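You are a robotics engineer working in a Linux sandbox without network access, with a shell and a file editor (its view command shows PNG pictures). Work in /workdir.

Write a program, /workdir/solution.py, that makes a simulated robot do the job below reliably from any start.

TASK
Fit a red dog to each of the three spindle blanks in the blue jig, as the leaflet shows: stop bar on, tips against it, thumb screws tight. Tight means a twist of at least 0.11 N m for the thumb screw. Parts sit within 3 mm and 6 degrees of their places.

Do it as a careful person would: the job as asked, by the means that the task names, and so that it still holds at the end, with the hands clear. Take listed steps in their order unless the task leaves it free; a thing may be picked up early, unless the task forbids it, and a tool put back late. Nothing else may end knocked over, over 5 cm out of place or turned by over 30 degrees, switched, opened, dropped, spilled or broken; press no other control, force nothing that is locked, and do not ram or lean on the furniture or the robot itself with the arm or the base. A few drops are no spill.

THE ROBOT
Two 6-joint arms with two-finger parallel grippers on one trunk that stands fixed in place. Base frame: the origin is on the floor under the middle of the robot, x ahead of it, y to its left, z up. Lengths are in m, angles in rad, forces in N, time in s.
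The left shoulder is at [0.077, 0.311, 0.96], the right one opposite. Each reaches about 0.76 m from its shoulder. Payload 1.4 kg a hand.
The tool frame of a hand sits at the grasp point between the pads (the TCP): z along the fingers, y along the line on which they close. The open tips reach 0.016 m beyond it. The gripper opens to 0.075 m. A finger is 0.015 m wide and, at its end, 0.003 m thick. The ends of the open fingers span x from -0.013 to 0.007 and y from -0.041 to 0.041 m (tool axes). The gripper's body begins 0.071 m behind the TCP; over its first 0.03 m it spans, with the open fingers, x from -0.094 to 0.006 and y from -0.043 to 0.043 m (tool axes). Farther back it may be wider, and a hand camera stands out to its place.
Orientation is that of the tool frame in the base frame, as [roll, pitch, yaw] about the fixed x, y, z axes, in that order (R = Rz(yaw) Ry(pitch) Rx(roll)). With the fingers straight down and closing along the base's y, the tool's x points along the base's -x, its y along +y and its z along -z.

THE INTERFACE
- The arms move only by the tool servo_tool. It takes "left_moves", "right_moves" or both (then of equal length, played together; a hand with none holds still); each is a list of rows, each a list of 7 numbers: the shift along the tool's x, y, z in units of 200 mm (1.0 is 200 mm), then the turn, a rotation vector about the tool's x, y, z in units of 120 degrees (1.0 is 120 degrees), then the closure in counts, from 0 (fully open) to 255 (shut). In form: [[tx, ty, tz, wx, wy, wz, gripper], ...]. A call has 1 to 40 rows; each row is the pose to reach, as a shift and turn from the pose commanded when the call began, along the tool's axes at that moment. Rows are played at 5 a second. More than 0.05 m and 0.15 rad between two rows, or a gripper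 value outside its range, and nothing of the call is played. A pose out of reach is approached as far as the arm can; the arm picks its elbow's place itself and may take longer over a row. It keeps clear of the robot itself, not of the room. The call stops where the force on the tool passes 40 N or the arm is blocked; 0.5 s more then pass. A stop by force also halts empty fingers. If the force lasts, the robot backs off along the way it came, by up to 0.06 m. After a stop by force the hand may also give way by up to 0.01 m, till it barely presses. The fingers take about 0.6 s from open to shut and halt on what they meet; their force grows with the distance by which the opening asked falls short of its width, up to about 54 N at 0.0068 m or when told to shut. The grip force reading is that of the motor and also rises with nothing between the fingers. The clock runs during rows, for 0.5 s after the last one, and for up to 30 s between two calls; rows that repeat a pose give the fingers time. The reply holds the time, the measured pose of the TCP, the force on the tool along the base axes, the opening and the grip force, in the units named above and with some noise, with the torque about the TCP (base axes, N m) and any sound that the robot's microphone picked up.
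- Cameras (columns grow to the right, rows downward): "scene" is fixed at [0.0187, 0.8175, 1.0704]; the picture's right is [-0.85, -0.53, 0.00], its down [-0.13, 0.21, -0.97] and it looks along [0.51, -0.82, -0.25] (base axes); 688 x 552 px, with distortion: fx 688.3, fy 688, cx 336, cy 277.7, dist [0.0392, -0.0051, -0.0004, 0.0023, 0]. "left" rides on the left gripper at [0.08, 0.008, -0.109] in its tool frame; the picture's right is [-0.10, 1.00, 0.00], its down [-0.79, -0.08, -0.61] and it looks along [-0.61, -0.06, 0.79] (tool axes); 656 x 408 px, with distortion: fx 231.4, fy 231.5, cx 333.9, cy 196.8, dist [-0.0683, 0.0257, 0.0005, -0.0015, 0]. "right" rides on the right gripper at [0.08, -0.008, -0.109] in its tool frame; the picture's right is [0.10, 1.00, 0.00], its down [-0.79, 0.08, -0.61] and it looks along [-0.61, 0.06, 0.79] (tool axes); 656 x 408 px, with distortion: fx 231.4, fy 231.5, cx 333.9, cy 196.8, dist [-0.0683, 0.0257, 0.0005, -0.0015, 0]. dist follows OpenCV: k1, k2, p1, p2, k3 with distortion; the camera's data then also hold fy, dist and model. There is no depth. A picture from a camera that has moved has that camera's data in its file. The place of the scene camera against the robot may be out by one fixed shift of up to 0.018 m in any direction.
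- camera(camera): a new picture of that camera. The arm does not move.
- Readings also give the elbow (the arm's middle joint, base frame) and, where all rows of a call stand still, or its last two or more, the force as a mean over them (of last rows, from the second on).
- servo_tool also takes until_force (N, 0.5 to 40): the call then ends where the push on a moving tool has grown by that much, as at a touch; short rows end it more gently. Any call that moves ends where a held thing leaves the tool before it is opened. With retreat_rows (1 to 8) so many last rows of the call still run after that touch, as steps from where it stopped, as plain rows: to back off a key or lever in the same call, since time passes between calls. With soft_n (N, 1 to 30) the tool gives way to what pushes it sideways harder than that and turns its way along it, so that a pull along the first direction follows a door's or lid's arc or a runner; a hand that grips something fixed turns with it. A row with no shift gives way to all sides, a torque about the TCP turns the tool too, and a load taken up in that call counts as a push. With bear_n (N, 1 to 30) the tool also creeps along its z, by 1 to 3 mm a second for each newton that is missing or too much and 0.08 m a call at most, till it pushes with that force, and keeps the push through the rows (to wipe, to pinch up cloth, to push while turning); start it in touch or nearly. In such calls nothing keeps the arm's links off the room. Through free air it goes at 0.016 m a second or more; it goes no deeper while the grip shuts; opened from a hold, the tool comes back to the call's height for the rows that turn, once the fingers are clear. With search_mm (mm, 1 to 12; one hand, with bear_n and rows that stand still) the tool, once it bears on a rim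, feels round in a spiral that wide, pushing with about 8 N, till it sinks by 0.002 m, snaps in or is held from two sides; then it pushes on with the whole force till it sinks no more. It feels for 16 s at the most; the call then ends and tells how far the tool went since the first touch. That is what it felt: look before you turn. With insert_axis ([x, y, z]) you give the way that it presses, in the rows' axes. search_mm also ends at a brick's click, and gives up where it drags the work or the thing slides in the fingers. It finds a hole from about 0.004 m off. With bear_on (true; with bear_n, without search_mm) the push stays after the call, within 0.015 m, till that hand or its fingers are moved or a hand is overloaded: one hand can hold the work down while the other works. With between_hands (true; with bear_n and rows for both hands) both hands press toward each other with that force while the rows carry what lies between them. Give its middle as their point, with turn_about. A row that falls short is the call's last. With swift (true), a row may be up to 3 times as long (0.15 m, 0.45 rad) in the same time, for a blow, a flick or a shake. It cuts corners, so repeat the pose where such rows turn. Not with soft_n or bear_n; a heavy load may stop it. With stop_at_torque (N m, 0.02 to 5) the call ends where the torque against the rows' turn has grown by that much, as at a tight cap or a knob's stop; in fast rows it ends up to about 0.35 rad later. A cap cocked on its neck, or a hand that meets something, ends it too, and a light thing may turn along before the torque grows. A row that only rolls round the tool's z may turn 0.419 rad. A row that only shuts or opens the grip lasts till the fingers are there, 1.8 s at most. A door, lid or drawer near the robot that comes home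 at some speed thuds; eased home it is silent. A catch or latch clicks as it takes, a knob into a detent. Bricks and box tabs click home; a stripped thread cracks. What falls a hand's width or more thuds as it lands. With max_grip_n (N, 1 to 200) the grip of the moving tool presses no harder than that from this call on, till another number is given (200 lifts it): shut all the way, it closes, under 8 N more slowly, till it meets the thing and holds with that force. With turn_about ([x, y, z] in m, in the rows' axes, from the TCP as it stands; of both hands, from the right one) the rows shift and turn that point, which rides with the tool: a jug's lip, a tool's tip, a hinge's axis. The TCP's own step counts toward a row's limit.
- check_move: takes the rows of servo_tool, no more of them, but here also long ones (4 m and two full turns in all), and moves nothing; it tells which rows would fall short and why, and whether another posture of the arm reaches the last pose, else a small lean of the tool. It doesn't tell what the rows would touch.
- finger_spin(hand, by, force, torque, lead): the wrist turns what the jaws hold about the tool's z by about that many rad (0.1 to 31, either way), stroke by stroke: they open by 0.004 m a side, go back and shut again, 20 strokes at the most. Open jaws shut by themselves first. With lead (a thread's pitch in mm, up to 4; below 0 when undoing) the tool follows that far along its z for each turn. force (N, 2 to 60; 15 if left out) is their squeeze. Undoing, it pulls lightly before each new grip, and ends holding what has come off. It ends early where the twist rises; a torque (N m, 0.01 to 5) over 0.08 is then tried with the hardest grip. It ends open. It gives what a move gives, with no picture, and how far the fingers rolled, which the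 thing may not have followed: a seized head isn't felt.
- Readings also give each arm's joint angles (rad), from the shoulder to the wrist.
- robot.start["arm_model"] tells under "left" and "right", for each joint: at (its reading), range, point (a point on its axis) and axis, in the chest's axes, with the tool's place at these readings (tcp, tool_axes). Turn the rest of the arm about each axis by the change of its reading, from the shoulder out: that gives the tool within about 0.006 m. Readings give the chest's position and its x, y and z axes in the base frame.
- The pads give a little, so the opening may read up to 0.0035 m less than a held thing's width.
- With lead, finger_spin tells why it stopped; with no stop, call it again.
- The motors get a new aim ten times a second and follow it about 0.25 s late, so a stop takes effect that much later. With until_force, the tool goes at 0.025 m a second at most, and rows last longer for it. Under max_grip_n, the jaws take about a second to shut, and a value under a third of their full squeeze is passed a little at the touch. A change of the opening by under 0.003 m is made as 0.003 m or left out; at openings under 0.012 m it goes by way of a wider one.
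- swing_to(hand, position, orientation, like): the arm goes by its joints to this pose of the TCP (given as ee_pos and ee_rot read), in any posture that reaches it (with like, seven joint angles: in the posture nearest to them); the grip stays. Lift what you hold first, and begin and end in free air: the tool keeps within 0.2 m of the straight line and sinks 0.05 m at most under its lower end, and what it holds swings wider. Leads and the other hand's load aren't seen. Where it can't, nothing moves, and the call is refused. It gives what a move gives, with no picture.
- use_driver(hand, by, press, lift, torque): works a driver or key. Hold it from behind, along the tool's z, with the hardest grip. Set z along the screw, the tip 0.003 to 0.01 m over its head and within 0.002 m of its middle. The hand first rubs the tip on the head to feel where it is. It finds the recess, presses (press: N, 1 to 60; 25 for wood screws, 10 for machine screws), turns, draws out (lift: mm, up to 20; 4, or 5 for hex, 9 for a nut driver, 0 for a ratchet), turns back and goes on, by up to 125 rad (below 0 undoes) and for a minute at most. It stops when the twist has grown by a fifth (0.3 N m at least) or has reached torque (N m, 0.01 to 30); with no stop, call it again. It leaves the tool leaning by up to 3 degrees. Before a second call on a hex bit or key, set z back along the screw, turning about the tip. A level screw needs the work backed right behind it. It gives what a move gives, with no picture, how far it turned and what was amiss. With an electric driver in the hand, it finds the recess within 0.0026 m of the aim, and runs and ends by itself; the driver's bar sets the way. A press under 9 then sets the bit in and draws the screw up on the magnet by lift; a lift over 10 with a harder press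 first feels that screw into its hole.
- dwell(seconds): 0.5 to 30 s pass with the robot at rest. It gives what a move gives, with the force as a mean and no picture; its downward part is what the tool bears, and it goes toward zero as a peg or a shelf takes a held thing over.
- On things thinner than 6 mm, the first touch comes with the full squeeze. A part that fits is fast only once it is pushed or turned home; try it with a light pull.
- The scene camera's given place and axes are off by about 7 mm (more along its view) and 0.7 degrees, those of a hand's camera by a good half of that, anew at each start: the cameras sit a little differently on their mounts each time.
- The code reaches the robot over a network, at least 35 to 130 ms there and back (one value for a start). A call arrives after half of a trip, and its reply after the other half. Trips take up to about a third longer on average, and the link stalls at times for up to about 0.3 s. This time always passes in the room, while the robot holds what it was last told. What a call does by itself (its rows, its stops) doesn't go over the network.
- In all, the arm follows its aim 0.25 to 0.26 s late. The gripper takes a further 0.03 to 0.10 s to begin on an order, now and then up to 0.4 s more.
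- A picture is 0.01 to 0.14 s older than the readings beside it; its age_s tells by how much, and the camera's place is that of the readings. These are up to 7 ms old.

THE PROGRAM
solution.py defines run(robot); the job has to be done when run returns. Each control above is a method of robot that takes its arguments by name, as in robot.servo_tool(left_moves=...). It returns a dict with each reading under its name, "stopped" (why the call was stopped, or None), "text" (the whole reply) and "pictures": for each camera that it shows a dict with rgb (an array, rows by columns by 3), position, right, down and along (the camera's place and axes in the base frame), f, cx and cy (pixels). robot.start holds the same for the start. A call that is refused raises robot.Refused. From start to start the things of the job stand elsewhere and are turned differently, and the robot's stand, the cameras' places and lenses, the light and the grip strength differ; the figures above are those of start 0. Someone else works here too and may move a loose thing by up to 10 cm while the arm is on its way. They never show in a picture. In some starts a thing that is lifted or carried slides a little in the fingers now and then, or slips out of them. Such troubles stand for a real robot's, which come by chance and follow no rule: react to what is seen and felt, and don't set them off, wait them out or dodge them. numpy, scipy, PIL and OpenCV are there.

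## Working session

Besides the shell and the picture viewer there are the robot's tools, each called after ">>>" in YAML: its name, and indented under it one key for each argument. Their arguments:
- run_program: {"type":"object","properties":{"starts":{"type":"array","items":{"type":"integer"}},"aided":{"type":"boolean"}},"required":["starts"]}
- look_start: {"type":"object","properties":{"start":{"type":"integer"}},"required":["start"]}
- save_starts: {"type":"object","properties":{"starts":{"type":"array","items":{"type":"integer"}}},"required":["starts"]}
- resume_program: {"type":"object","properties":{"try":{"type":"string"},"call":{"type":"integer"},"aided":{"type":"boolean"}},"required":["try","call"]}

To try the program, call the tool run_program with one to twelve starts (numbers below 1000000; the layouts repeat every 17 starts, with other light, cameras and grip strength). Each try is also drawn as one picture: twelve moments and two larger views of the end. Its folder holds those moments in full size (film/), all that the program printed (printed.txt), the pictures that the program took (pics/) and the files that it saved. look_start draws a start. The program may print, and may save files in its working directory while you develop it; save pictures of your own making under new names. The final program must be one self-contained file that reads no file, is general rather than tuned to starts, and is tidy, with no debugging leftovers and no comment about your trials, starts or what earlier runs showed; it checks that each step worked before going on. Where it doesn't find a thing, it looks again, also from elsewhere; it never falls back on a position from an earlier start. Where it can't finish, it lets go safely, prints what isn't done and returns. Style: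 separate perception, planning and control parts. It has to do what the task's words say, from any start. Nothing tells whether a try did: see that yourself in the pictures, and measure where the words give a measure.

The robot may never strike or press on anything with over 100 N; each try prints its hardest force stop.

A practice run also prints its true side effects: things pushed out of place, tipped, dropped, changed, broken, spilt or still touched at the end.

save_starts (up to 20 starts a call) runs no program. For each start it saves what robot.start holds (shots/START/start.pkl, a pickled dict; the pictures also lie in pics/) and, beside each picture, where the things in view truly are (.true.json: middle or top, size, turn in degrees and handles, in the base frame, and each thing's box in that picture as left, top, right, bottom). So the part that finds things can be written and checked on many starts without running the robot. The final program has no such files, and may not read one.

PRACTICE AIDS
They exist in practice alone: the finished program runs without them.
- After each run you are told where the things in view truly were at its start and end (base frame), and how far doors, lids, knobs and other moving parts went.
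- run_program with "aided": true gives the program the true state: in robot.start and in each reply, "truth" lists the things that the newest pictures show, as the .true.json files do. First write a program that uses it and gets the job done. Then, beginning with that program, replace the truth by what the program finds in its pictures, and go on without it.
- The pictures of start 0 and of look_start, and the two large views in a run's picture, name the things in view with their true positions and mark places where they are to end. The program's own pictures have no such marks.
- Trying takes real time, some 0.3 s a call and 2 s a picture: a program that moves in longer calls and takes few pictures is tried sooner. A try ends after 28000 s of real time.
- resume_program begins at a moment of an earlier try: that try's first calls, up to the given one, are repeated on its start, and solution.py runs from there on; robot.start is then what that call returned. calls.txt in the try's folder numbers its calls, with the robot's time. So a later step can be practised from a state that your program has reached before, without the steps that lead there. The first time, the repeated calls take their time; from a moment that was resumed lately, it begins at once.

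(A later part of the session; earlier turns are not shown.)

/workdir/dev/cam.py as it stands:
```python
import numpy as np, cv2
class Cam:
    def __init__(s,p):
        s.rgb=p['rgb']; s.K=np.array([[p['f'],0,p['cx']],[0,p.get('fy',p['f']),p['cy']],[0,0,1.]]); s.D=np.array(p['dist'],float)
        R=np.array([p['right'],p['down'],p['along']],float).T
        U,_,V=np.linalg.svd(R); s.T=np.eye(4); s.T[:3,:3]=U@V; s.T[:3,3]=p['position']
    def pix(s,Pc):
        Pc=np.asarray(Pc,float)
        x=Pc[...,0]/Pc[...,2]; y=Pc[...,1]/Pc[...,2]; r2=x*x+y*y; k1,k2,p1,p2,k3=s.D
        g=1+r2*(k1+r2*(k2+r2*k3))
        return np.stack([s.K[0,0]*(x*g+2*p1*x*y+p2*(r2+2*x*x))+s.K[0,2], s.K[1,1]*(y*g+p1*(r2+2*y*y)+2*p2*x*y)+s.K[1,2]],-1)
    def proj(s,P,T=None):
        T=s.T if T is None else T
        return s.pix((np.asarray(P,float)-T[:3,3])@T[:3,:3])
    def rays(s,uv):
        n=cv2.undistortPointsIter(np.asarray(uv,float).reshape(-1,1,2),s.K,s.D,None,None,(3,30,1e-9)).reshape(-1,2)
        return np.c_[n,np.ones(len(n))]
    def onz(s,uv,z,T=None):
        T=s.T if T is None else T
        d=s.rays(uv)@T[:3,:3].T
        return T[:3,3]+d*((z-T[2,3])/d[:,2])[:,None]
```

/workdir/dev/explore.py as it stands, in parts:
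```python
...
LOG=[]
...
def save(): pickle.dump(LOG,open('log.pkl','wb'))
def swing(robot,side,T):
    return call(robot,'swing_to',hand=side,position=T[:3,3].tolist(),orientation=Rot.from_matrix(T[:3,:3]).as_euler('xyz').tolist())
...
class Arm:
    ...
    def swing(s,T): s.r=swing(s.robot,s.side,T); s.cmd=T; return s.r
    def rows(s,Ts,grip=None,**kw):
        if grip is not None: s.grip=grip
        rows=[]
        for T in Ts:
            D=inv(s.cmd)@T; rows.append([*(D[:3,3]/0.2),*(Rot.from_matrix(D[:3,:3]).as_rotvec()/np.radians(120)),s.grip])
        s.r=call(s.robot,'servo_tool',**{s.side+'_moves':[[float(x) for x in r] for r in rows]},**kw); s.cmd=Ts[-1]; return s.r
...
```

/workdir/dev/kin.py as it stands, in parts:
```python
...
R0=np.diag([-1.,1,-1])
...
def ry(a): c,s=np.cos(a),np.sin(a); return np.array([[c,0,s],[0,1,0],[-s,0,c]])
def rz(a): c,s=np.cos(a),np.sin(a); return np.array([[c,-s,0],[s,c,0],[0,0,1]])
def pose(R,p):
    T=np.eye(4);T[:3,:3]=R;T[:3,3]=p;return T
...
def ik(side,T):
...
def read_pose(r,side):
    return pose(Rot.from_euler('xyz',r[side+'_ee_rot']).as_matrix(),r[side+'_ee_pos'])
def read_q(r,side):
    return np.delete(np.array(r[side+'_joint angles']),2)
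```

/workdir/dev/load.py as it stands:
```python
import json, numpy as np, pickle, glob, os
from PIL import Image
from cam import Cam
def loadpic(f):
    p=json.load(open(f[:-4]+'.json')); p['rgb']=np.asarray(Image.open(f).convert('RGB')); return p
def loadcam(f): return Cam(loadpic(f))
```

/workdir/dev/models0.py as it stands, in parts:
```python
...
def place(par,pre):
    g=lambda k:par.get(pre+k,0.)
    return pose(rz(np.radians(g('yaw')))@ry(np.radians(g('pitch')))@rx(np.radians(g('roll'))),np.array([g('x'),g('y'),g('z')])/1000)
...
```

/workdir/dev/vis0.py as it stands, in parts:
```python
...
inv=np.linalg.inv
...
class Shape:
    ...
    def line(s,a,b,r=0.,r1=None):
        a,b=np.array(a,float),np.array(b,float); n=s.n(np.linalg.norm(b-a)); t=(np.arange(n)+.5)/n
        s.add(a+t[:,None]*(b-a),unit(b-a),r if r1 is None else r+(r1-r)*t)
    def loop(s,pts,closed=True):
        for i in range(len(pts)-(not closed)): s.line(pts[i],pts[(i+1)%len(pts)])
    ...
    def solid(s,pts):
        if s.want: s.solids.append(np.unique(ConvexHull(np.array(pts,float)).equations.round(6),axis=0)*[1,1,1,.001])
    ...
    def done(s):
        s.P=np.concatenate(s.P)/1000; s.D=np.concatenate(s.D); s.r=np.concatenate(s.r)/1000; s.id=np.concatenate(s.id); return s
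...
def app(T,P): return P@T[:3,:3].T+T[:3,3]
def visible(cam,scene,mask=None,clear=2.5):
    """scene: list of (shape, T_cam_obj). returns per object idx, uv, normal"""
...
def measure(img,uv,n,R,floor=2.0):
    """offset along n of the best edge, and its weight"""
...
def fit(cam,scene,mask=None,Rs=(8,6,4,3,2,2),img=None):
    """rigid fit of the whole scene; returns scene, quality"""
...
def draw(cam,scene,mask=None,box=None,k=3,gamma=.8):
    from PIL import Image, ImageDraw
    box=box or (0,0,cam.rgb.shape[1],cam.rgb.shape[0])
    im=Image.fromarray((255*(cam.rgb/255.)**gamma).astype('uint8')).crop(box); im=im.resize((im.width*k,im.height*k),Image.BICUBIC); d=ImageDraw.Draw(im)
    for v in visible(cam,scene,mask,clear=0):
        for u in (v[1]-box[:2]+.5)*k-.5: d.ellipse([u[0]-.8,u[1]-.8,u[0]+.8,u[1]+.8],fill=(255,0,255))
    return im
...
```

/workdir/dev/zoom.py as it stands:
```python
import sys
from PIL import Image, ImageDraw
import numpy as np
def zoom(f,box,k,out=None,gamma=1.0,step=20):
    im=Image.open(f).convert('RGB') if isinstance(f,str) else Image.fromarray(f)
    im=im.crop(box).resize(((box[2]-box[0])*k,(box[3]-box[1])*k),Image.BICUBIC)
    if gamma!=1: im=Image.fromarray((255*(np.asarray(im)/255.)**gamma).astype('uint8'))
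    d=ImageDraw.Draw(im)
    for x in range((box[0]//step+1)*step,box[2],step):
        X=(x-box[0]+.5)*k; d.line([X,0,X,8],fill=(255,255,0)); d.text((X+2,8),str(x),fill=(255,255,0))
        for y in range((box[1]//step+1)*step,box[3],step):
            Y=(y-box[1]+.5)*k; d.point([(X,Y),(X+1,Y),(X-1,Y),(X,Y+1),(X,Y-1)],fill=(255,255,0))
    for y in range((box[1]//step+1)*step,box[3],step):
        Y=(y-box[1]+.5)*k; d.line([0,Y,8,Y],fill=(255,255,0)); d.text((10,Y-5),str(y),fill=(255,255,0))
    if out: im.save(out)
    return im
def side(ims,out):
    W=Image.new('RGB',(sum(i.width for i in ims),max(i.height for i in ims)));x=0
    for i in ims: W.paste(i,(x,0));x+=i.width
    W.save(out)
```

>>> run_program:
  starts: [12]

```text
start 12: the program ran to its end; ended at 60 s after 36 calls; force stops 0; side effects: none; picture: runs/006_start12/film.png
truly, at the start (base frame, m): stop bar middle [0.658, 0.179, 0.761], turned 49.0 degrees; carrier dog middle [0.55, 0.235, 0.784], turned -90.0 degrees; spindle blank middle [0.444, -0.319, 0.77], turned 176.0 degrees; carrier dog middle [0.55, 0.175, 0.784], turned -90.0 degrees; spindle blank middle [0.493, -0.309, 0.77], turned 102.0 degrees; carrier dog middle [0.55, 0.115, 0.784], turned -90.0 degrees; spindle blank middle [0.542, -0.298, 0.77], turned 28.0 degrees; thumb screw middle [0.462, 0.308, 0.751], turned -12.0 degrees; thumb screw middle [0.406, 0.212, 0.751], turned -170.0 degrees; thumb screw middle [0.427, 0.134, 0.751], turned 114.0 degrees; blank board middle [0.493, -0.309, 0.755], turned -78.0 degrees; dog board middle [0.55, 0.175, 0.763], turned -90.0 degrees
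truly, at the end (base frame, m): stop bar middle [0.658, 0.179, 0.761], turned 49.0 degrees; carrier dog middle [0.55, 0.235, 0.784], turned -90.0 degrees; spindle blank middle [0.444, -0.319, 0.77], turned 176.0 degrees; carrier dog middle [0.55, 0.175, 0.784], turned -90.0 degrees; spindle blank middle [0.493, -0.309, 0.77], turned 102.0 degrees; carrier dog middle [0.55, 0.115, 0.784], turned -90.0 degrees; spindle blank middle [0.542, -0.298, 0.77], turned 28.0 degrees; thumb screw middle [0.462, 0.308, 0.751], turned -12.0 degrees; thumb screw middle [0.406, 0.212, 0.751], turned -170.0 degrees; thumb screw middle [0.427, 0.134, 0.751], turned 114.0 degrees; dog board middle [0.55, 0.175, 0.763], turned -90.0 degrees; dog fitting leaflet middle [0.834, -0.134, 0.873], turned -91.0 degrees; blank board middle [0.493, -0.309, 0.755], turned -78.0 degrees
  -0.4   2.8  -8.1  -1.3] [0.9, -0.2, -0.2]
z cmd [ 0.  0. -8.] got [ 0.1 -2.3 -0.8] [-12.5  -5.5  -4.3] dq [  2.5 -13.5  -5.3   5.3  -8.1  -1.3] [-0.1, -0.7, 0.7]
dwell cmd [ 0.  0. -8.] got [ 0.  -2.3 -0.8] [-12.5  -5.5  -4.3] dq [  2.5 -13.5  -5.3   5.3  -8.1  -1.3] [0.4, -0.3, 1.0]
z cmd [  0.   0. -10.] got [-0.3 -1.1 -4.3] [-10.7  -3.1  -4.3] dq [  0.5 -14.2   1.9   1.7  -8.1  -1.3] [-0.7, -0.9, 0.7]
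dwell cmd [  0.   0. -10.] got [-0.3 -1.1 -4.5] [-10.7  -3.1  -2.3] dq [  0.5 -12.2   1.9   1.7  -8.1  -1.3] [-0.3, -0.8, 0.3]
z cmd [  0.   0. -12.] got [ 0.1 -1.6 -5.7] [-13.   -6.4  -2.3] dq [  0.5 -12.9  -1.7   2.1  -8.1  -1.3] [0.6, 0.1, 0.9]
dwell cmd [  0.   0. -12.] got [ 0.1 -1.5 -5.7] [-13.   -6.4  -2.3] dq [  0.5 -12.9  -1.7   2.1  -8.1  -1.3] [0.5, 0.0, 0.9]
x cmd [  1.   0. -12.] got [ 0.1 -1.5 -6. ] [-11.9  -4.8  -2.3] dq [  1.6 -17.5   6.7  -1.5  -7.7  -0.2] [0.5, 0.4, -0.4]
x cmd [  2.   0. -12.] got [ 0.  -1.1 -7.9] [-9.5 -1.5 -3.3] dq [  2.7 -17.2  15.2  -5.1  -7.4   0.9] [-1.1, 1.0, -1.0]
x cmd [  3.   0. -12.] got [ 1.6 -2.  -8.8] [-10.7  -3.1  -3.3] dq [  1.8 -12.9  11.8  -6.8  -7.1   1.9] [-1.5, 0.2, 0.5]
x cmd [  4.   0. -12.] got [ 3.2 -2.  -9.4] [-9.9 -3.7 -4. ] dq [  0.9 -10.7   9.5  -6.6  -6.8   1. ] [-0.8, 1.0, -0.3]
x cmd [  5.   0. -12.] got [ 4.2 -2.7 -8.4] [-10.3  -5.9  -3.8] dq [  2.  -10.5   6.4  -5.4  -6.5   2.1] [-1.4, 1.3, 0.2]
x cmd [  6.   0. -12.] got [ 5.  -2.8 -8.7] [-10.3  -5.9  -1.8] dq [  3.1 -11.4   8.3  -6.2  -6.2   3.1] [-1.9, 1.2, 0.0]
slow cmd [  6.   0. -42.] got [  6.1  -2.7 -33.3] [-10.9  -6.7  -1.8] dq [  2.1 -13.8  -8.9  10.4  -6.2   3.1] [0.2, -0.1, 0.8]
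dwell cmd [  6.   0. -42.] got [  6.   -2.6 -33.4] [-10.9  -6.7  -1.8] dq [  2.1 -13.8  -6.9  10.4  -6.2   3.1] [-0.2, -0.2, 1.1]
slow cmd [  6.   0. -12.] got [  4.6  -1.2 -15.8] [-2.7  4.6 -1.7] dq [  2.1   0.6  12.3 -11.2  -6.2   1.1] [0.6, 0.0, -0.6]
dwell cmd [  6.   0. -12.] got [  4.6  -1.2 -15.8] [-2.7  4.6 -1.7] dq [  2.1   0.6  12.3 -11.2  -6.2   1.1] [0.1, -0.6, -0.7]
slow cmd [  6.   0. -42.] got [  6.3  -2.5 -35.9] [-9.1 -4.3 -1.8] dq [ 2.1 -7.8 -8.9  9.4 -4.2  1.1] [0.5, 0.6, -0.1]
dwell cmd [  6.   0. -42.] got [  6.3  -2.5 -36. ] [-9.1 -4.3 -1.8] dq [ 2.1 -7.8 -8.9  9.4 -4.2  1.1] [-1.1, 0.7, 1.0]
slow cmd [  6.   0. -12.] got [  5.5  -0.8 -14.9] [-1.5  6.3 -0.7] dq [ 0.1  5.6  0.3 -0.2 -6.2  1.1] [1.4, -2.5, -0.1]
dwell cmd [  6.   0. -12.] got [  5.4  -1.  -15.1] [-1.5  6.3 -0.7] dq [ 0.1  5.6 -1.7 -0.2 -6.2  1.1] [0.5, 0.1, -0.1]
```

```bash
cd /workdir; head -20 $(ls -d runs/* | tail -1)/printed.txt
```

```text
swing cmd [0. 0. 0.] got [-2.3 -3.9  3.5] [-11.9  -4.7 -11.3] dq [  5.5 -14.8  14.2  -9.   -8.1  -3.3] [-1.4, 0.3, 0.1]
dwell cmd [0. 0. 0.] got [-0.8 -1.3  3.3] [-11.3  -3.9  -6.3] dq [  0.5 -14.8  14.2  -9.   -8.1  -1.3] [-2.1, 0.8, 0.6]
dwell cmd [0. 0. 0.] got [-0.8 -1.3  3.3] [-11.3  -3.9  -4.3] dq [  0.5 -14.8  14.2  -9.   -8.1  -1.3] [-1.1, 0.8, -0.2]
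dwell cmd [0. 0. 0.] got [-0.8 -1.3  3.3] [-11.3  -3.9  -4.3] dq [  0.5 -14.8  14.2  -9.   -8.1  -1.3] [-0.2, 2.0, 0.1]
dwell cmd [0. 0. 0.] got [-0.7 -1.3  3.3] [-11.3  -3.9  -4.3] dq [  0.5 -14.8  14.2  -9.   -8.1  -1.3] [-1.2, 1.9, -0.4]
dwell cmd [0. 0. 0.] got [-0.7 -1.3  3.3] [-11.3  -3.9  -4.3] dq [  0.5 -14.8  14.2  -9.   -8.1  -1.3] [-1.1, 0.5, 0.4]
zero cmd [0. 0. 0.] got [-0.7 -1.3  3.3] [-11.3  -3.9  -4.3] dq [  0.5 -14.8  14.2  -9.   -8.1  -1.3] [-1.0, 0.7, 0.0]
zero cmd [0. 0. 0.] got [-0.7 -1.3  3.3] [-11.3  -3.9  -4.3] dq [  0.5 -14.8  14.2  -9.   -8.1  -1.3] [-1.7, 1.6, 0.2]
zero cmd [0. 0. 0.] got [-0.7 -1.3  3.3] [-11.3  -3.9  -4.3] dq [  0.5 -14.8  14.2  -9.   -8.1  -1.3] [-1.3, 0.3, -0.6]
zero cmd [0. 0. 0.] got [-0.6 -1.3  3.3] [-11.3  -3.9  -4.3] dq [  0.5 -14.8  14.2  -9.   -8.1  -1.3] [-1.0, 1.1, -0.3]
z cmd [ 0.  0. -2.] got [-0.7 -1.2  1.9] [-9.5 -1.5 -5.3] dq [  0.5 -12.1   4.9  -1.3  -8.1  -1.3] [-1.6, -0.1, -0.1]
dwell cmd [ 0.  0. -2.] got [-0.6 -1.2  1.9] [-10.7  -3.1  -5.3] dq [  0.5 -12.1   4.9  -1.3  -8.1  -1.3] [-1.7, 1.1, -0.7]
z cmd [ 0.  0. -4.] got [-0.1 -2.   2.4] [-13.1  -6.4  -4.3] dq [  0.5 -12.5  -2.3   0.3  -8.1  -1.3] [0.8, 0.2, 1.3]
dwell cmd [ 0.  0. -4.] got [-0.1 -2.   2.3] [-13.1  -6.4  -4.3] dq [  0.5 -12.5  -2.3   0.3  -8.1  -1.3] [-0.1, 0.2, 1.0]
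z cmd [ 0.  0. -6.] got [-0.3 -1.4  0. ] [-11.9  -4.7  -4.3] dq [  0.5 -13.   -0.4   2.8  -8.1  -1.3] [-0.2, -0.3, 1.2]
dwell cmd [ 0.  0. -6.] got [-0.4 -1.4 -0.1] [-11.9  -4.7  -4.3] dq [  0.5 -13.   -0.4   2.8  -8.1  -1.3] [0.9, -0.2, -0.2]
z cmd [ 0.  0. -8.] got [ 0.1 -2.3 -0.8] [-12.5  -5.5  -4.3] dq [  2.5 -13.5  -5.3   5.3  -8.1  -1.3] [-0.1, -0.7, 0.7]
dwell cmd [ 0.  0. -8.] got [ 0.  -2.3 -0.8] [-12.5  -5.5  -4.3] dq [  2.5 -13.5  -5.3   5.3  -8.1  -1.3] [0.4, -0.3, 1.0]
z cmd [  0.   0. -10.] got [-0.3 -1.1 -4.3] [-10.7  -3.1  -4.3] dq [  0.5 -14.2   1.9   1.7  -8.1  -1.3] [-0.7, -0.9, 0.7]
dwell cmd [  0.   0. -10.] got [-0.3 -1.1 -4.5] [-10.7  -3.1  -2.3] dq [  0.5 -12.2   1.9   1.7  -8.1  -1.3] [-0.3, -0.8, 0.3]
```

```bash
cd /workdir; cat > solution.py <<'E'
import sys; sys.path.insert(0,'/workdir/dev')
from explore import *
np.set_printoptions(precision=1,suppress=True,linewidth=150)
def run(robot):
    LOG.append(('start',{},robot.start))
    L=Arm(robot,'left'); rng=np.random.default_rng(0)
    for T0 in (pose(ry(np.radians(-20))@rz(-0.6)@R0,[0.5,0.05,0.88]),pose(ry(np.radians(-40))@rz(-0.6)@R0,[0.5,0.05,0.88])):
      L.swing(T0); print(ik('left',T0))
      def at(d): return pose(T0[:3,:3],T0[:3,3]+np.array(d)/1000)
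      for mode in range(3):
        E=[]
        for k in range(7):
            d=rng.uniform(-1,1,3)*[1,1,0]*(mode==2)
            if mode==0: L.rows([at((0,0,15))]*2+[at((0,0,0))]*2)
            else: L.rows([at((0,0,15)+d)]*2+[at((0,0,15-i)+d) for i in range(1,16)]+[at(d)])
            T=read_pose(L.r,'left'); E.append(np.r_[(T[:3,3]-L.cmd[:3,3])*1000,(read_q(L.r,'left')-ik('left',L.cmd))*1000])
        print(mode); print(np.array(E)[1:].mean(0),np.array(E)[1:].std(0)); print(np.array(E)[:,:3].T)
    save()
E
```

```text
(no output)
```

>>> run_program:
  starts: [12]

```text
start 12: the program ran to its end; ended at 139 s after 44 calls; force stops 0; side effects: none; picture: runs/007_start12/film.png
truly, at the start (base frame, m): stop bar middle [0.658, 0.179, 0.761], turned 49.0 degrees; carrier dog middle [0.55, 0.235, 0.784], turned -90.0 degrees; spindle blank middle [0.444, -0.319, 0.77], turned 176.0 degrees; carrier dog middle [0.55, 0.175, 0.784], turned -90.0 degrees; spindle blank middle [0.493, -0.309, 0.77], turned 102.0 degrees; carrier dog middle [0.55, 0.115, 0.784], turned -90.0 degrees; spindle blank middle [0.542, -0.298, 0.77], turned 28.0 degrees; thumb screw middle [0.462, 0.308, 0.751], turned -12.0 degrees; thumb screw middle [0.406, 0.212, 0.751], turned -170.0 degrees; thumb screw middle [0.427, 0.134, 0.751], turned 114.0 degrees; blank board middle [0.493, -0.309, 0.755], turned -78.0 degrees; dog board middle [0.55, 0.175, 0.763], turned -90.0 degrees
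truly, at the end (base frame, m): stop bar middle [0.658, 0.179, 0.761], turned 49.0 degrees; carrier dog middle [0.55, 0.235, 0.784], turned -90.0 degrees; spindle blank middle [0.444, -0.319, 0.77], turned 176.0 degrees; carrier dog middle [0.55, 0.175, 0.784], turned -90.0 degrees; spindle blank middle [0.493, -0.309, 0.77], turned 102.0 degrees; carrier dog middle [0.55, 0.115, 0.784], turned -90.0 degrees; spindle blank middle [0.542, -0.298, 0.77], turned 28.0 degrees; thumb screw middle [0.462, 0.308, 0.751], turned -12.0 degrees; thumb screw middle [0.406, 0.212, 0.751], turned -170.0 degrees; thumb screw middle [0.427, 0.134, 0.751], turned 114.0 degrees; dog board middle [0.55, 0.175, 0.763], turned -90.0 degrees; dog fitting leaflet middle [0.834, -0.134, 0.873], turned -91.0 degrees; blank board middle [0.493, -0.309, 0.755], turned -78.0 degrees
[ 0.6  0.9  0.9  1.   1.8 -0. ]
0
[-0.5 -1.6  3.9  1.2 -6.9 -3.8  4.  -7.4 -0.3] [ 1.2  0.7  3.4  1.5  0.4 13.   7.1  0.9  1. ]
[[ 0.1 -0.9 -1.4 -2.   0.7 -0.7  1.3]
 [-2.7 -2.1 -1.2 -0.7 -1.2 -1.3 -2.9]
 [ 7.2  4.1  1.3 -0.9  5.4  3.5  9.9]]
1
[-0.8 -1.1  2.2  1.2 -0.8 -6.4  7.5 -4.7 -1.3] [0.5 0.4 0.9 0.9 0.  3.7 2.  0.9 0. ]
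[[ 0.  -1.   0.1 -1.3 -1.  -0.5 -1.1]
 [-2.  -1.  -1.9 -1.  -0.9 -1.1 -0.5]
 [ 4.3  1.9  3.8  2.3  2.   2.5  0.8]]
2
[-0.7 -1.   1.5  1.2 -0.4 -4.9  6.5 -4.2 -1.6] [0.8 0.4 2.2 1.4 4.5 4.3 2.  0.2 0.8]
[[-0.8 -0.4 -0.7 -2.2  0.4 -1.3 -0.2]
 [-0.6 -1.5 -1.3 -0.5 -0.6 -0.6 -1.4]
 [ 3.4  4.4 -0.6 -2.1  2.8  1.6  2.9]]
[ 0.7  0.6  1.5  0.4  2.  -0.1]
0
[ 0.5 -0.4  3.7 -1.7 -5.1 -6.7  7.9 -3.8  5.9] [0.6 0.8 2.  0.9 2.9 4.1 2.9 0.  0. ]
[[ 1.5 -0.1  0.1  1.5  0.8  1.1 -0.1]
 [-0.2  0.1  0.9 -1.3 -1.2 -0.7 -0.1]
 [ 2.9  1.2  1.2  6.7  5.1  4.8  3.1]]
1
[ 0.3 -1.   4.7 -0.2 -7.1 -8.2 10.9 -1.8  5.9] [0.4 0.6 0.9 0.7 0.  3.1 1.5 0.  0. ]
[[ 0.   0.7  0.5 -0.4 -0.1  0.4  0.5]
 [-0.8 -1.3 -0.8  0.1 -1.  -1.3 -1.7]
 [ 4.4  5.9  4.7  3.2  4.3  4.9  5.5]]
2
[ 0.1 -0.9  4.1  0.3 -4.9 -8.4 11.8 -1.9  5.7] [0.5 0.5 1.4 0.8 1.7 1.9 1.3 0.3 0.4]
[[ 0.2  0.  -0.5  0.1 -0.5  1.   0.5]
 [-1.2 -0.9 -0.8 -1.6 -0.2 -1.4 -0.7]
 [ 4.7  3.2  2.9  5.2  2.2  5.6  5.4]]
```

```bash
cd /workdir; ls runs/005_start12/pics/*.png | xargs -n1 basename | tr '\n' ' '; python3 -c "
import sys,glob; sys.path.insert(0,'dev')
from zoom import *
f=sorted(glob.glob('runs/005_start12/pics/*_left.png'))[1:]
g=sorted(glob.glob('runs/005_start12/pics/*_right.png'))[11:]
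a=[zoom(f[0],(150,140,520,340),3,gamma=.55),zoom(f[5],(220,140,450,340),3,gamma=.55)]
b=[zoom(x,(170,0,480,230),3,gamma=.55) for x in g]
W=Image.new('RGB',(1860,1290)); W.paste(a[0],(0,0)); W.paste(a[1],(1120,0))
for i,x in enumerate(b[:2]): W.paste(x,(930*i,600))
W.save('pics/a.png')
"
```

```text
000_left.png 000_right.png 000_scene.png 003_left.png 005_left.png 008_left.png 010_left.png 012_left.png 014_left.png 017_left.png 019_left.png 021_left.png 023_left.png 027_right.png 029_right.png 031_right.png 034_right.png 036_right.png 038_right.png 040_right.png 043_right.png 045_right.png 047_right.png 197_right.png 200_right.png 
```

View /workdir/pics/a.png

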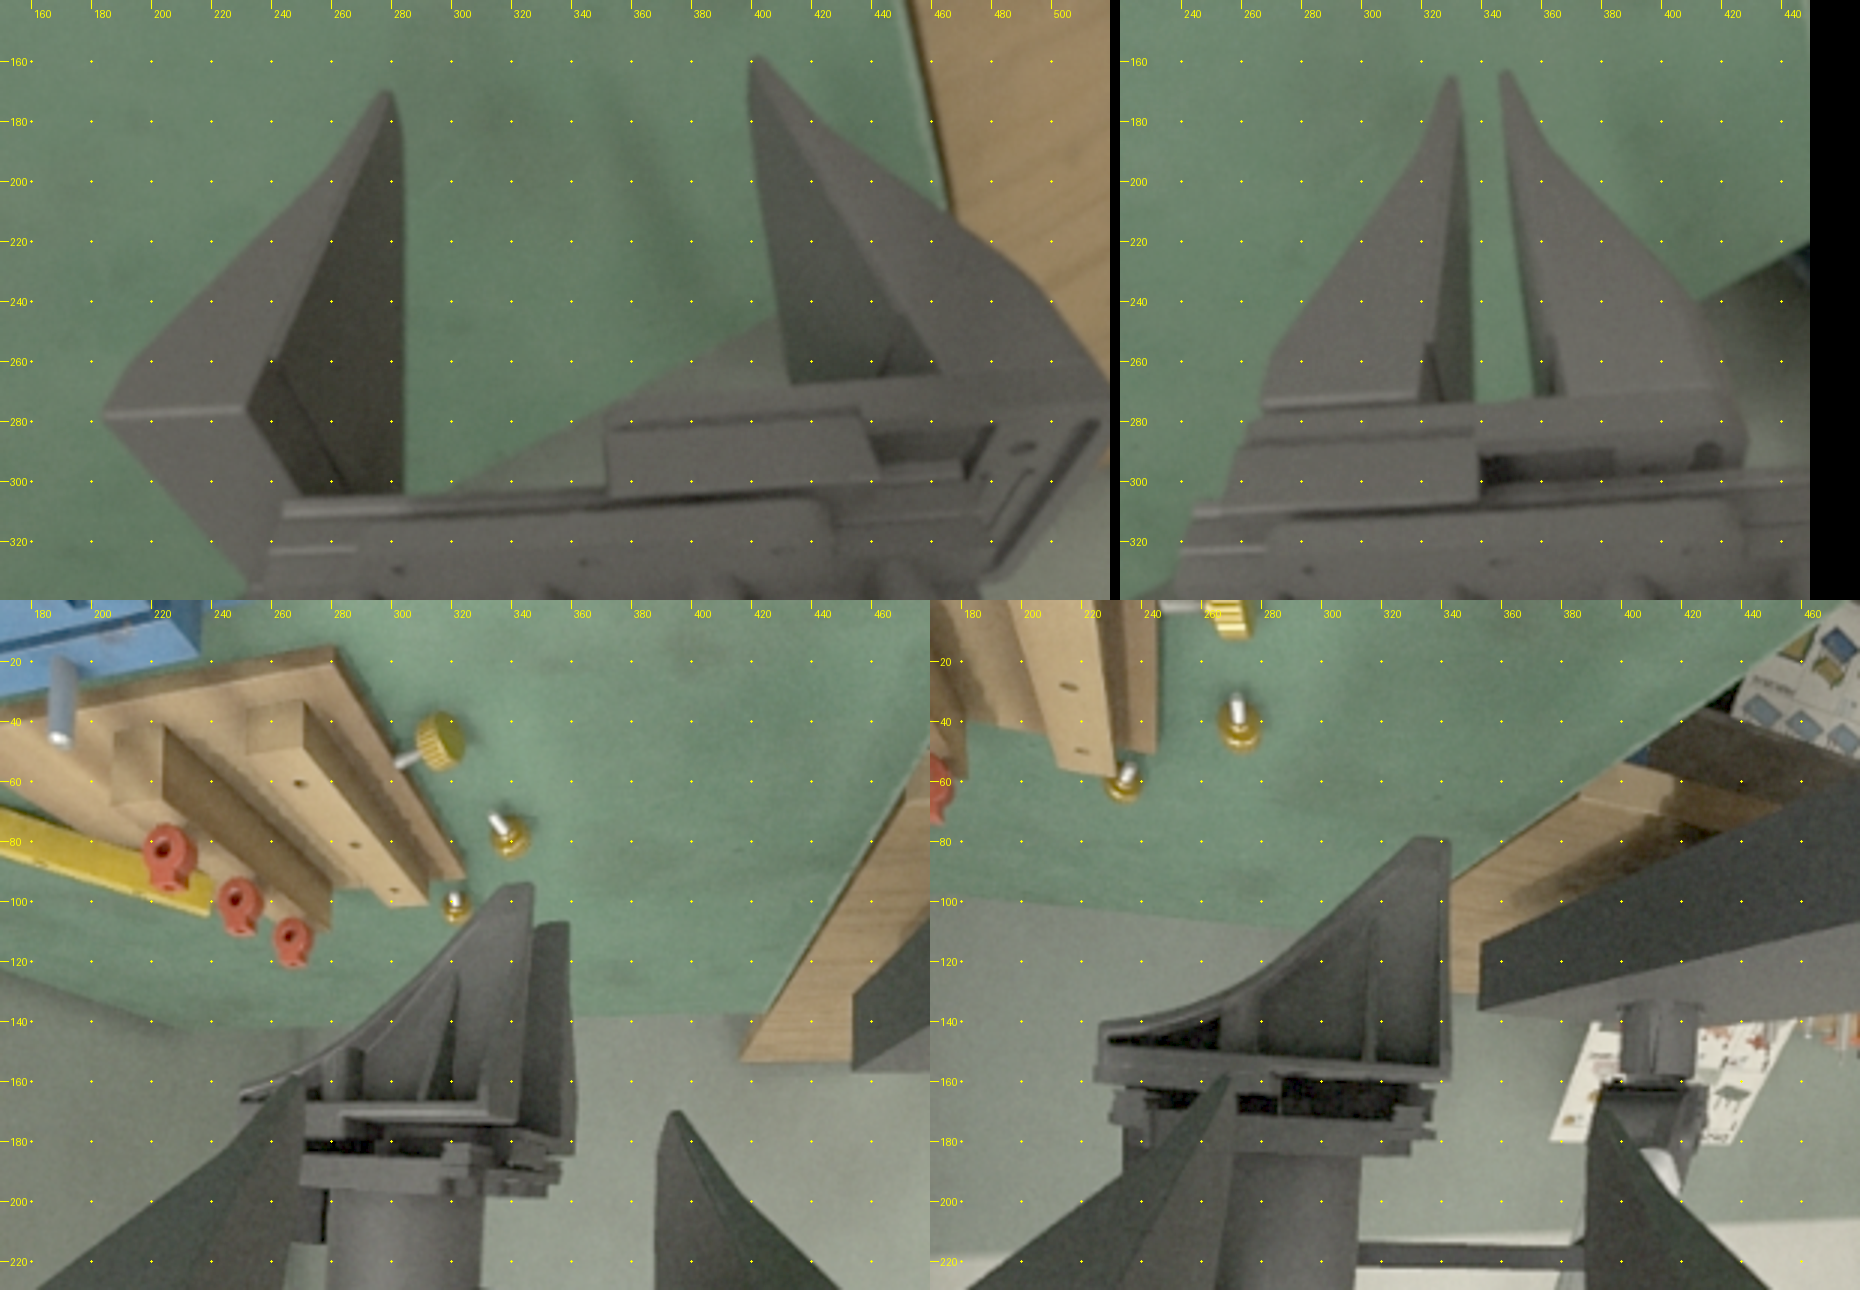

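```bash
cd /workdir/dev; cat >> models0.py <<'E'
ZT=[15,5,-10,-25,-40,-50,-58,-66]; ZB=[15,5,-5,-15,-25,-35,-45,-52]
FING=dict(xf=6.8,xf1=6.8,ztip=16,zbase=-68,yin=0,**{'t%d'%i:v for i,v in enumerate([3,4,7.5,12,16,19,20,20])},**{'b%d'%i:v for i,v in enumerate([-5,-12,-19,-27,-35,-45,-57,-68])})
def fingers(par,gap,counts=None,solids=True):
    p=NS(**par); s=Shape(1.2,counts,solids); xf=lambda z:p.xf+(p.xf1-p.xf)*(16-z)/84
    for sg in(-1,1):
        y=lambda t:sg*(gap/2+p.yin+t)
        s.loop([(xf(z),y(par['t%d'%i]),z) for i,z in enumerate(ZT)],False)
        s.loop([(par['b%d'%i],y(0),z) for i,z in enumerate(ZB)],False)
        s.line((xf(15),y(0),15),(xf(-66),y(0),-66))
        s.line((xf(16),y(.4),p.ztip),(xf(16),y(p.t0-.4),p.ztip))
        s.line((xf(16)-1,y(0),p.ztip),(p.b0+1,y(0),p.ztip))
        s.line((p.xf1,y(1),p.zbase),(p.xf1,y(19),p.zbase))
        s.solid([(x,y(t),z) for z in(15,-66) for x,t in((xf(z),0),(-4,0),(xf(z),2.5))])
    s.solid([(x,yy,z) for x in(-94,3) for yy in(-45,45) for z in(-69,-100)])
    return s.done()
def mount(side):
    sg=1 if side=='left' else -1
    R=np.array([[-0.0977*sg,-0.7878,-0.6082],[0.9952,-0.0774*sg,-0.0595*sg],[0,-0.611,0.7916]]); U,_,V=np.linalg.svd(R)
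    return pose(U@V,[0.08,0.008*sg,-0.1095])
E
cat > fitfing.py <<'E'
from load import *; from models0 import *; from zoom import side as sidebyside; from kin import *
np.set_printoptions(precision=2,suppress=True,linewidth=170)
L=pickle.load(open('/workdir/runs/005_start12/log.pkl','rb')); V=[]
for n,kw,r in L[:44]:
    if n=='servo_tool': last=r
    if n=='camera': s=kw['camera']; V.append((s,Cam(r['pictures'][s]),1000*last[s+'_finger_gap'],inv(read_pose(last,s))@Cam(r['pictures'][s]).T))
for s in('left','right'): print(np.mean([v[3] for v in V if v[0]==s],0).round(4).tolist())
par=dict(FING); 
for s in('left','right'):
    c,g=[(v[1],v[2]) for v in V if v[0]==s][0]; sh=fingers(par,g); best=(0,)
    for dx in(-6,-3,0,3,6):
        for dy in(-6,-3,0,3,6):
            sc,q,n=fit(c,[(sh,inv(mount(s))@pose(np.eye(3),[dx/1000,dy/1000,0]))],None)
            if q>best[0]: best=(q,sc[0][1])
    d=(inv(mount(s)@best[1])); tip=np.array([0,0,.01]); off=tip-app(mount(s)@best[1],tip); print(s,best[0],off*1000)
    par.update({s+a:v*1000 for a,v in zip('xyz',off)}); par.update({s+a:0 for a in('roll','pitch','yaw')})
def TT(p,s): M=mount(s); D=place(p,s); return inv(pose(D[:3,:3]@M[:3,:3],M[:3,3]+D[:3,3]))
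free=[k for k in par if k not in('xf','ztip')]
for R in(6,6,5,4,3,3,2,2,2):
    A=np.diag([20. if k[-3:] in('oll','tch','yaw') else .3 for k in free]); b=-A@np.array([par[k] if k[-3:] in('oll','tch','yaw') else 0 for k in free]); res=[]
    for s,c,g,_ in V:
        sh=fingers(par,g); T=TT(par,s); k,uv,n=visible(c,[(sh,T)])[0]; e,w=measure(c.rgb.astype(np.float32),uv,n,R); J=[]
        for f in free:
            p2={**par,f:par[f]+.02}; s2=fingers(p2,g,sh.counts,False) if f in FING else sh
            J.append(((c.pix(app(TT(p2,s),s2.P[k]))-uv)*n).sum(1)/.02)
        J=np.array(J).T; w=w/(1+(e/(R/2))**2)**2; A=A+(J.T*w)@J; b=b+(J.T*w)@e; res.append(np.mean(abs(e)<.5))
    x=np.linalg.solve(A,b); par.update({k:par[k]+d for k,d in zip(free,x)})
print({k:round(float(v),2) for k,v in par.items()}); print(np.array(res))
pickle.dump(par,open('fingfit.pkl','wb'))
sidebyside([draw(V[i][1],[(fingers(par,V[i][2]),TT(par,V[i][0]))],None,box,3,.55) for i,box in((0,(170,145,530,310)),(14,(210,145,450,310)))],'/workdir/pics/a.png')
E
time python3 fitfing.py
```

```text
[[-0.0971, -0.7867, -0.6096, 0.0802], [0.9953, -0.0754, -0.0612, 0.0079], [0.0022, -0.6127, 0.7903, -0.1094], [0.0, 0.0, 0.0, 1.0]]
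[[0.0982, -0.787, -0.6091, 0.0802], [0.9952, 0.0764, 0.0617, -0.008], [-0.002, -0.6123, 0.7907, -0.1099], [0.0, 0.0, 0.0, 1.0]]
left 0.5375586854460094 [-0.12 -3.67 -3.34]
right 0.611904761904762 [-0.72  3.05 -1.32]
{'xf': 6.8, 'xf1': 10.03, 'ztip': 16.0, 'zbase': -70.84, 'yin': 0.53, 't0': 2.64, 't1': 4.32, 't2': 6.36, 't3': 11.42, 't4': 17.34, 't5': 20.38, 't6': 17.11, 't7': 17.43, 'b0': -5.66, 'b1': -15.23, 'b2': -21.65, 'b3': -27.44, 'b4': -33.02, 'b5': -39.85, 'b6': -48.86, 'b7': -68.0, 'leftx': -0.8, 'lefty': -3.23, 'leftz': -3.47, 'leftroll': 0.05, 'leftpitch': 0.23, 'leftyaw': 0.57, 'rightx': -1.76, 'righty': 1.55, 'rightz': 0.07, 'rightroll': 0.05, 'rightpitch': -0.24, 'rightyaw': -0.34}
[0.67 0.71 0.69 0.61 0.53 0.47 0.3  0.49 0.64 0.68 0.71 0.73 0.71 0.63 0.6  0.58 0.3  0.63 0.68 0.71]
real	0m6.279s
user	0m6.079s
sys	0m0.157s
```

View /workdir/pics/a.png

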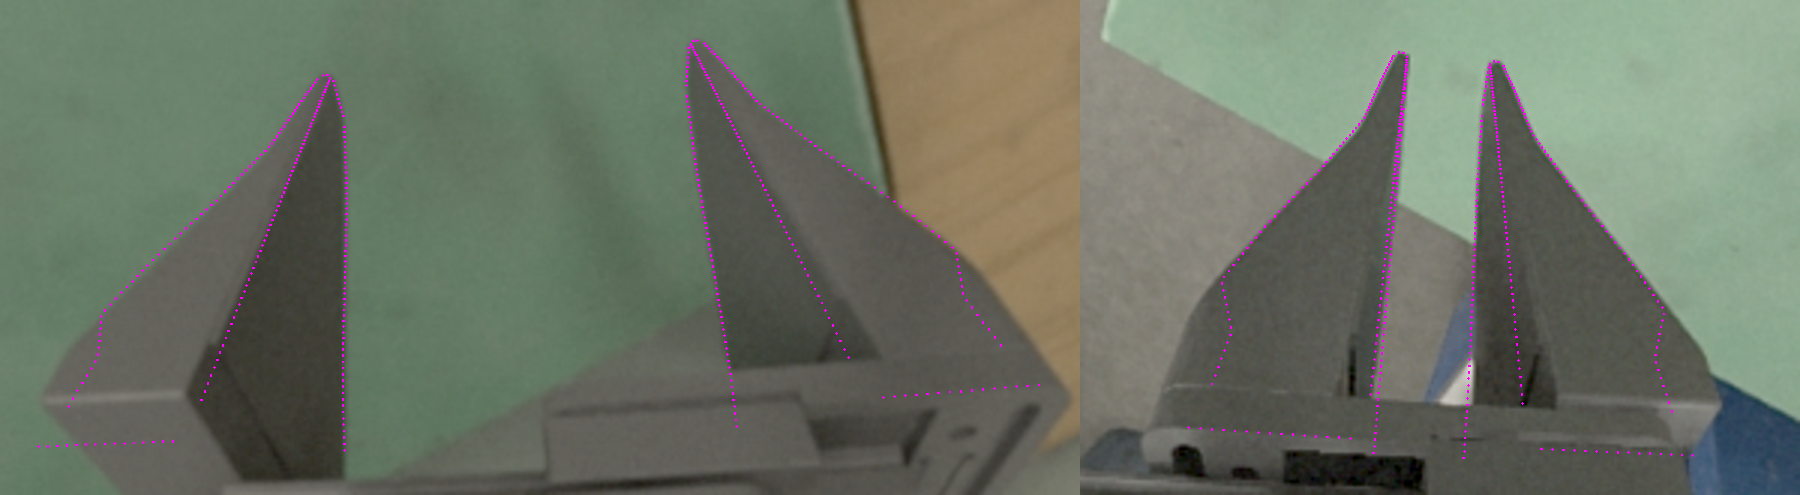

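```bash
cd /workdir/dev; cat >> models0.py <<'E'
ZT=[14.5,4,-8,-30,-54,-66]; ZB=[14,4,-8,-22,-36,-48]
FING=dict(xf=6.8,xf1=6.8,ztip=16,zbase=-67,yin=0.3,ysl=3,ysl2=3,**{'t%d'%i:v for i,v in enumerate([3,4.5,6.5,14,22.5,22])},**{'b%d'%i:v for i,v in enumerate([-6,-13,-21,-30,-42,-57])})
def fingers(par,gap,counts=None,solids=True):
    p=NS(**par); s=Shape(1.2,counts,solids); xf=lambda z:p.xf+(p.xf1-p.xf)*(16-z)/84
    for sg in(-1,1):
        y=lambda t:sg*(gap/2+t)
        s.loop([(xf(z),y(par['t%d'%i]),z) for i,z in enumerate(ZT)],False)
        s.loop([(par['b%d'%i],y(p.yin+p.ysl2*(16-z)/82),z) for i,z in enumerate(ZB)],False)
        s.line((xf(0),y(p.yin+p.ysl*16/82),0),(xf(-60),y(p.yin+p.ysl*76/82),-60))
        s.line((xf(16),y(.7),p.ztip),(xf(16),y(p.t0-.4),p.ztip))
        s.line((xf(16)-1,y(p.yin),p.ztip),(p.b0+1,y(p.yin),p.ztip))
        s.solid([(x,y(t),z) for z,o in((15,.5),(-66,4)) for x,t in((xf(z)-.5,o),(-4,o),(xf(z)-.5,o+2))])
    s.solid([(x,yy,z) for x in(-94,6) for yy in(-60,60) for z in(-65,-100)])
    return s.done()
E
sed -i 's/    if n==.camera.: s=kw/    if n=="camera" and last[kw["camera"]+"_finger_gap"]>0.004: s=kw/; s/(14,(210/(13,(210/' fitfing.py; time python3 fitfing.py
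```

```text
[[-0.097, -0.7867, -0.6097, 0.0802], [0.9953, -0.0754, -0.0612, 0.0079], [0.0022, -0.6128, 0.7903, -0.1094], [0.0, 0.0, 0.0, 1.0]]
[[0.0981, -0.787, -0.6091, 0.0802], [0.9952, 0.0764, 0.0616, -0.008], [-0.002, -0.6123, 0.7907, -0.1099], [0.0, 0.0, 0.0, 1.0]]
left 0.6136363636363636 [ 0.63 -4.4  -7.28]
right 0.5698324022346368 [-1.98  1.59 -8.6 ]
{'xf': 6.8, 'xf1': 7.65, 'ztip': 16.0, 'zbase': -67.0, 'yin': -0.21, 'ysl': 3.9, 'ysl2': 3.84, 't0': 3.29, 't1': 5.22, 't2': 6.85, 't3': 15.38, 't4': 25.03, 't5': 21.59, 'b0': -4.27, 'b1': -16.73, 'b2': -26.94, 'b3': -38.38, 'b4': -50.58, 'b5': -57.0, 'leftx': -1.04, 'lefty': -4.58, 'leftz': -1.88, 'leftroll': -0.27, 'leftpitch': 0.15, 'leftyaw': 0.14, 'rightx': -2.58, 'righty': 0.84, 'rightz': 1.53, 'rightroll': -0.18, 'rightpitch': -0.08, 'rightyaw': -0.5}
[0.86 0.87 0.86 0.8  0.83 0.76 0.78 0.83 0.89 0.84 0.82 0.81 0.83 0.76 0.8  0.77 0.82 0.82]
real	0m4.187s
user	0m4.260s
sys	0m0.065s
```

View /workdir/pics/a.png

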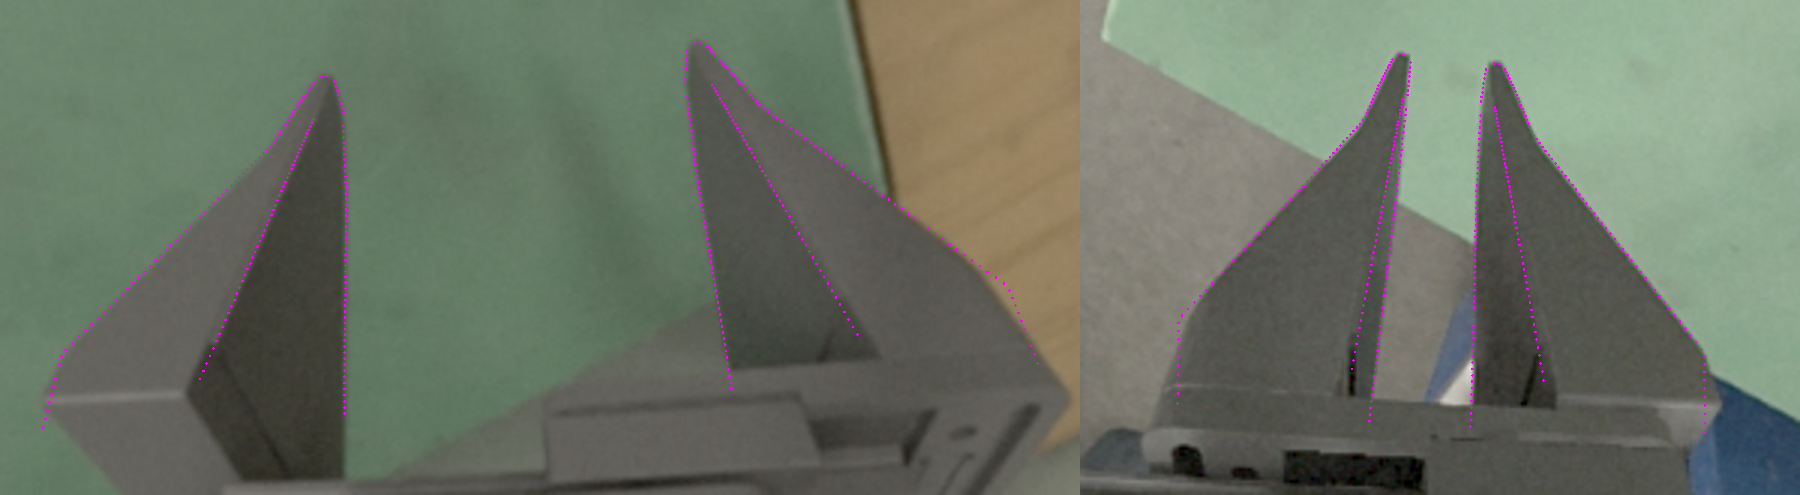

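```bash
cd /workdir/dev; python3 - <<'E'
from load import *; from models0 import *; from kin import *
np.set_printoptions(precision=1,suppress=True,linewidth=170)
L=pickle.load(open('/workdir/runs/004_start3/log.pkl','rb'))
prev={s:read_q(L[0][2],s) for s in('left','right')}; D={s:[] for s in prev}; M={s:[] for s in prev}
for n,kw,r in L:
    if n=='swing_to': s=kw['hand']; qc=ik(s,pose(Rot.from_euler('xyz',kw['orientation']).as_matrix(),kw['position']))
    if n=='dwell': q=read_q(r,s); D[s].append((np.sign(qc-prev[s]),qc-q,q)); prev[s]=q; last=r
    if n=='camera': M[s].append(inv(read_pose(last,s))@Cam(r['pictures'][s]).T)
for s in D:
    S,E,Q=map(np.array,zip(*D[s]))
    for sg in(1,-1): print(s,sg,np.array([E[S[:,j]==sg,j].mean() for j in range(6)])*1000,np.array([E[S[:,j]==sg,j].std() for j in range(6)])*1000)
    print(np.mean(M[s],0).round(4).tolist())
S,E,Q=map(np.array,zip(*D['left'])); o=np.argsort(Q[:,1]); print(Q[o,1]); print(E[o,1]*1000)
sh=jig(JIG); out={}
for s in range(17):
    d=pickle.load(open(f'/workdir/shots/{s}/start.pkl','rb')); c=Cam(d['pictures']['scene'])
    im=cv2.GaussianBlur(c.rgb.astype(np.float32),(0,0),1.5); gx=cv2.Sobel(im,-1,1,0)/8; gy=cv2.Sobel(im,-1,0,1)/8; H,W=im.shape[:2]; res=[]
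    for yaw in range(-30,31,5):
        T=pose(rz(np.radians(yaw)),[.53,.03,.74]); k,uv,n=visible(c,[(sh,inv(c.T)@T)],None,0)[0]; P=app(T,sh.P[k])[::5]; n=n[::5]
        dd=np.array([(x,y,0) for x in np.arange(-.08,.08,.004) for y in np.arange(-.15,.17,.004)])
        u=c.proj(P[None]+dd[:,None]).round().astype(int); x=u[...,0].clip(0,W-1); y=u[...,1].clip(0,H-1)
        g=np.linalg.norm(gx[y,x]*n[:,:1]+gy[y,x]*n[:,1:],axis=2); b=(im[y,x,2]>im[y,x,1]*1.1).mean(1); sc=(g/(g+5)).mean(1)*(b+.3); i=sc.argmax(); res.append((sc[i],pose(T[:3,:3],T[:3,3]+dd[i])))
    res.sort(key=lambda r:-r[0]); best=max((fit(c,[(sh,inv(c.T)@T)]) for _,T in res[:4]),key=lambda r:r[1]); J=c.T@best[0][0][1]
    p=c.T[:3,3]+(J[:3,3]-c.T[:3,3])*(0.74-c.T[2,3])/(J[2,3]-c.T[2,3]); yaw=np.arctan2(J[1,0],J[0,0]); far=p+.055*J[:3,0]
    print(s,'%.2f'%best[1],(J[:3,3]*1000),'%.1f'%np.degrees(yaw),'far slot dist L %.3f R %.3f'%(np.hypot(J[0,3]+.055*J[0,0]-.06,J[1,3]+.055*J[1,0]-.3),np.hypot(J[0,3]+.055*J[0,0]-.06,J[1,3]+.055*J[1,0]+.3))); out[s]=(J[0,3],J[1,3],yaw)
pickle.dump(out,open('jigs.pkl','wb'))
E
```

```text
left 1 [ 0.4 12.2  4.6  5.4  7.6  3.4] [2.8 3.4 3.  4.9 3.  2.1]
left -1 [  0.5 -14.5  -6.7  -2.2  -7.3  -3.1] [2.5 4.8 5.7 3.1 2.2 2.6]
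[[-0.0982, -0.7871, -0.6089, 0.0801], [0.9952, -0.0775, -0.0603, 0.0079], [0.0003, -0.6119, 0.7909, -0.1096], [0.0, 0.0, 0.0, 1.0]]
right 1 [-1.1 13.3  5.8  5.1  7.   4.3] [3.2 4.1 3.1 7.  1.8 2.2]
right -1 [ -0.9 -13.9  -8.9  -3.   -8.1  -3.7] [2.8 1.4 8.9 3.  2.  2.1]
[[0.0968, -0.7871, -0.6091, 0.08], [0.9953, 0.0767, 0.0591, -0.0078], [0.0002, -0.612, 0.7909, -0.1097], [0.0, 0.0, 0.0, 1.0]]
[-0.   0.1  0.2  0.4  0.5  0.5  0.6  0.6  0.6  0.7  0.7  0.8  0.8  0.8  0.8  0.8  0.9  0.9  0.9  0.9  1.   1.   1.   1.   1.1  1.1]
[-10.4  10.2   6.6 -10.7 -15.3  -8.9 -15.1  11.8 -15.9  14.9 -13.5  11.5   9.8 -13.9  12.5  14.   11.5 -26.9 -18.4  11.3  16.7 -10.6  12.3  10.7   7.9  20.9]
0 0.90 [550.   70.7 747.9] 0.3 far slot dist L 0.591 R 0.659
1 0.84 [537.8   6.8 762.6] 0.7 far slot dist L 0.608 R 0.615
2 0.95 [528.5 -71.3 736. ] 0.0 far slot dist L 0.642 R 0.571
3 0.88 [535.9  46.8 732.6] 0.1 far slot dist L 0.588 R 0.634
4 0.88 [513.3 -65.1 738.7] 1.0 far slot dist L 0.625 R 0.560
5 0.96 [553.4 161.5 751.8] 0.6 far slot dist L 0.565 R 0.717
6 0.90 [544.   58.6 739.9] 0.5 far slot dist L 0.590 R 0.648
7 0.93 [551.2  32.7 739.8] 0.1 far slot dist L 0.608 R 0.640
8 0.90 [545.6 -14.9 730.1] -0.3 far slot dist L 0.626 R 0.611
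9 0.91 [519.3 112.  749.3] -0.5 far slot dist L 0.548 R 0.659
10 0.78 [532.5   4.4 742. ] 0.0 far slot dist L 0.605 R 0.609
11 0.98 [535.9 127.3 738. ] 0.1 far slot dist L 0.558 R 0.682
12 0.88 [537.1   4.6 752.7] 0.1 far slot dist L 0.609 R 0.613
13 0.93 [541.3  35.3 731.1] 0.6 far slot dist L 0.598 R 0.633
14 0.94 [520.6   3.5 734.6] 0.8 far slot dist L 0.594 R 0.599
15 0.97 [548.3 -10.9 721.2] 0.3 far slot dist L 0.626 R 0.616
16 0.87 [554.2  35.3 750.5] -0.4 far slot dist L 0.610 R 0.643
```

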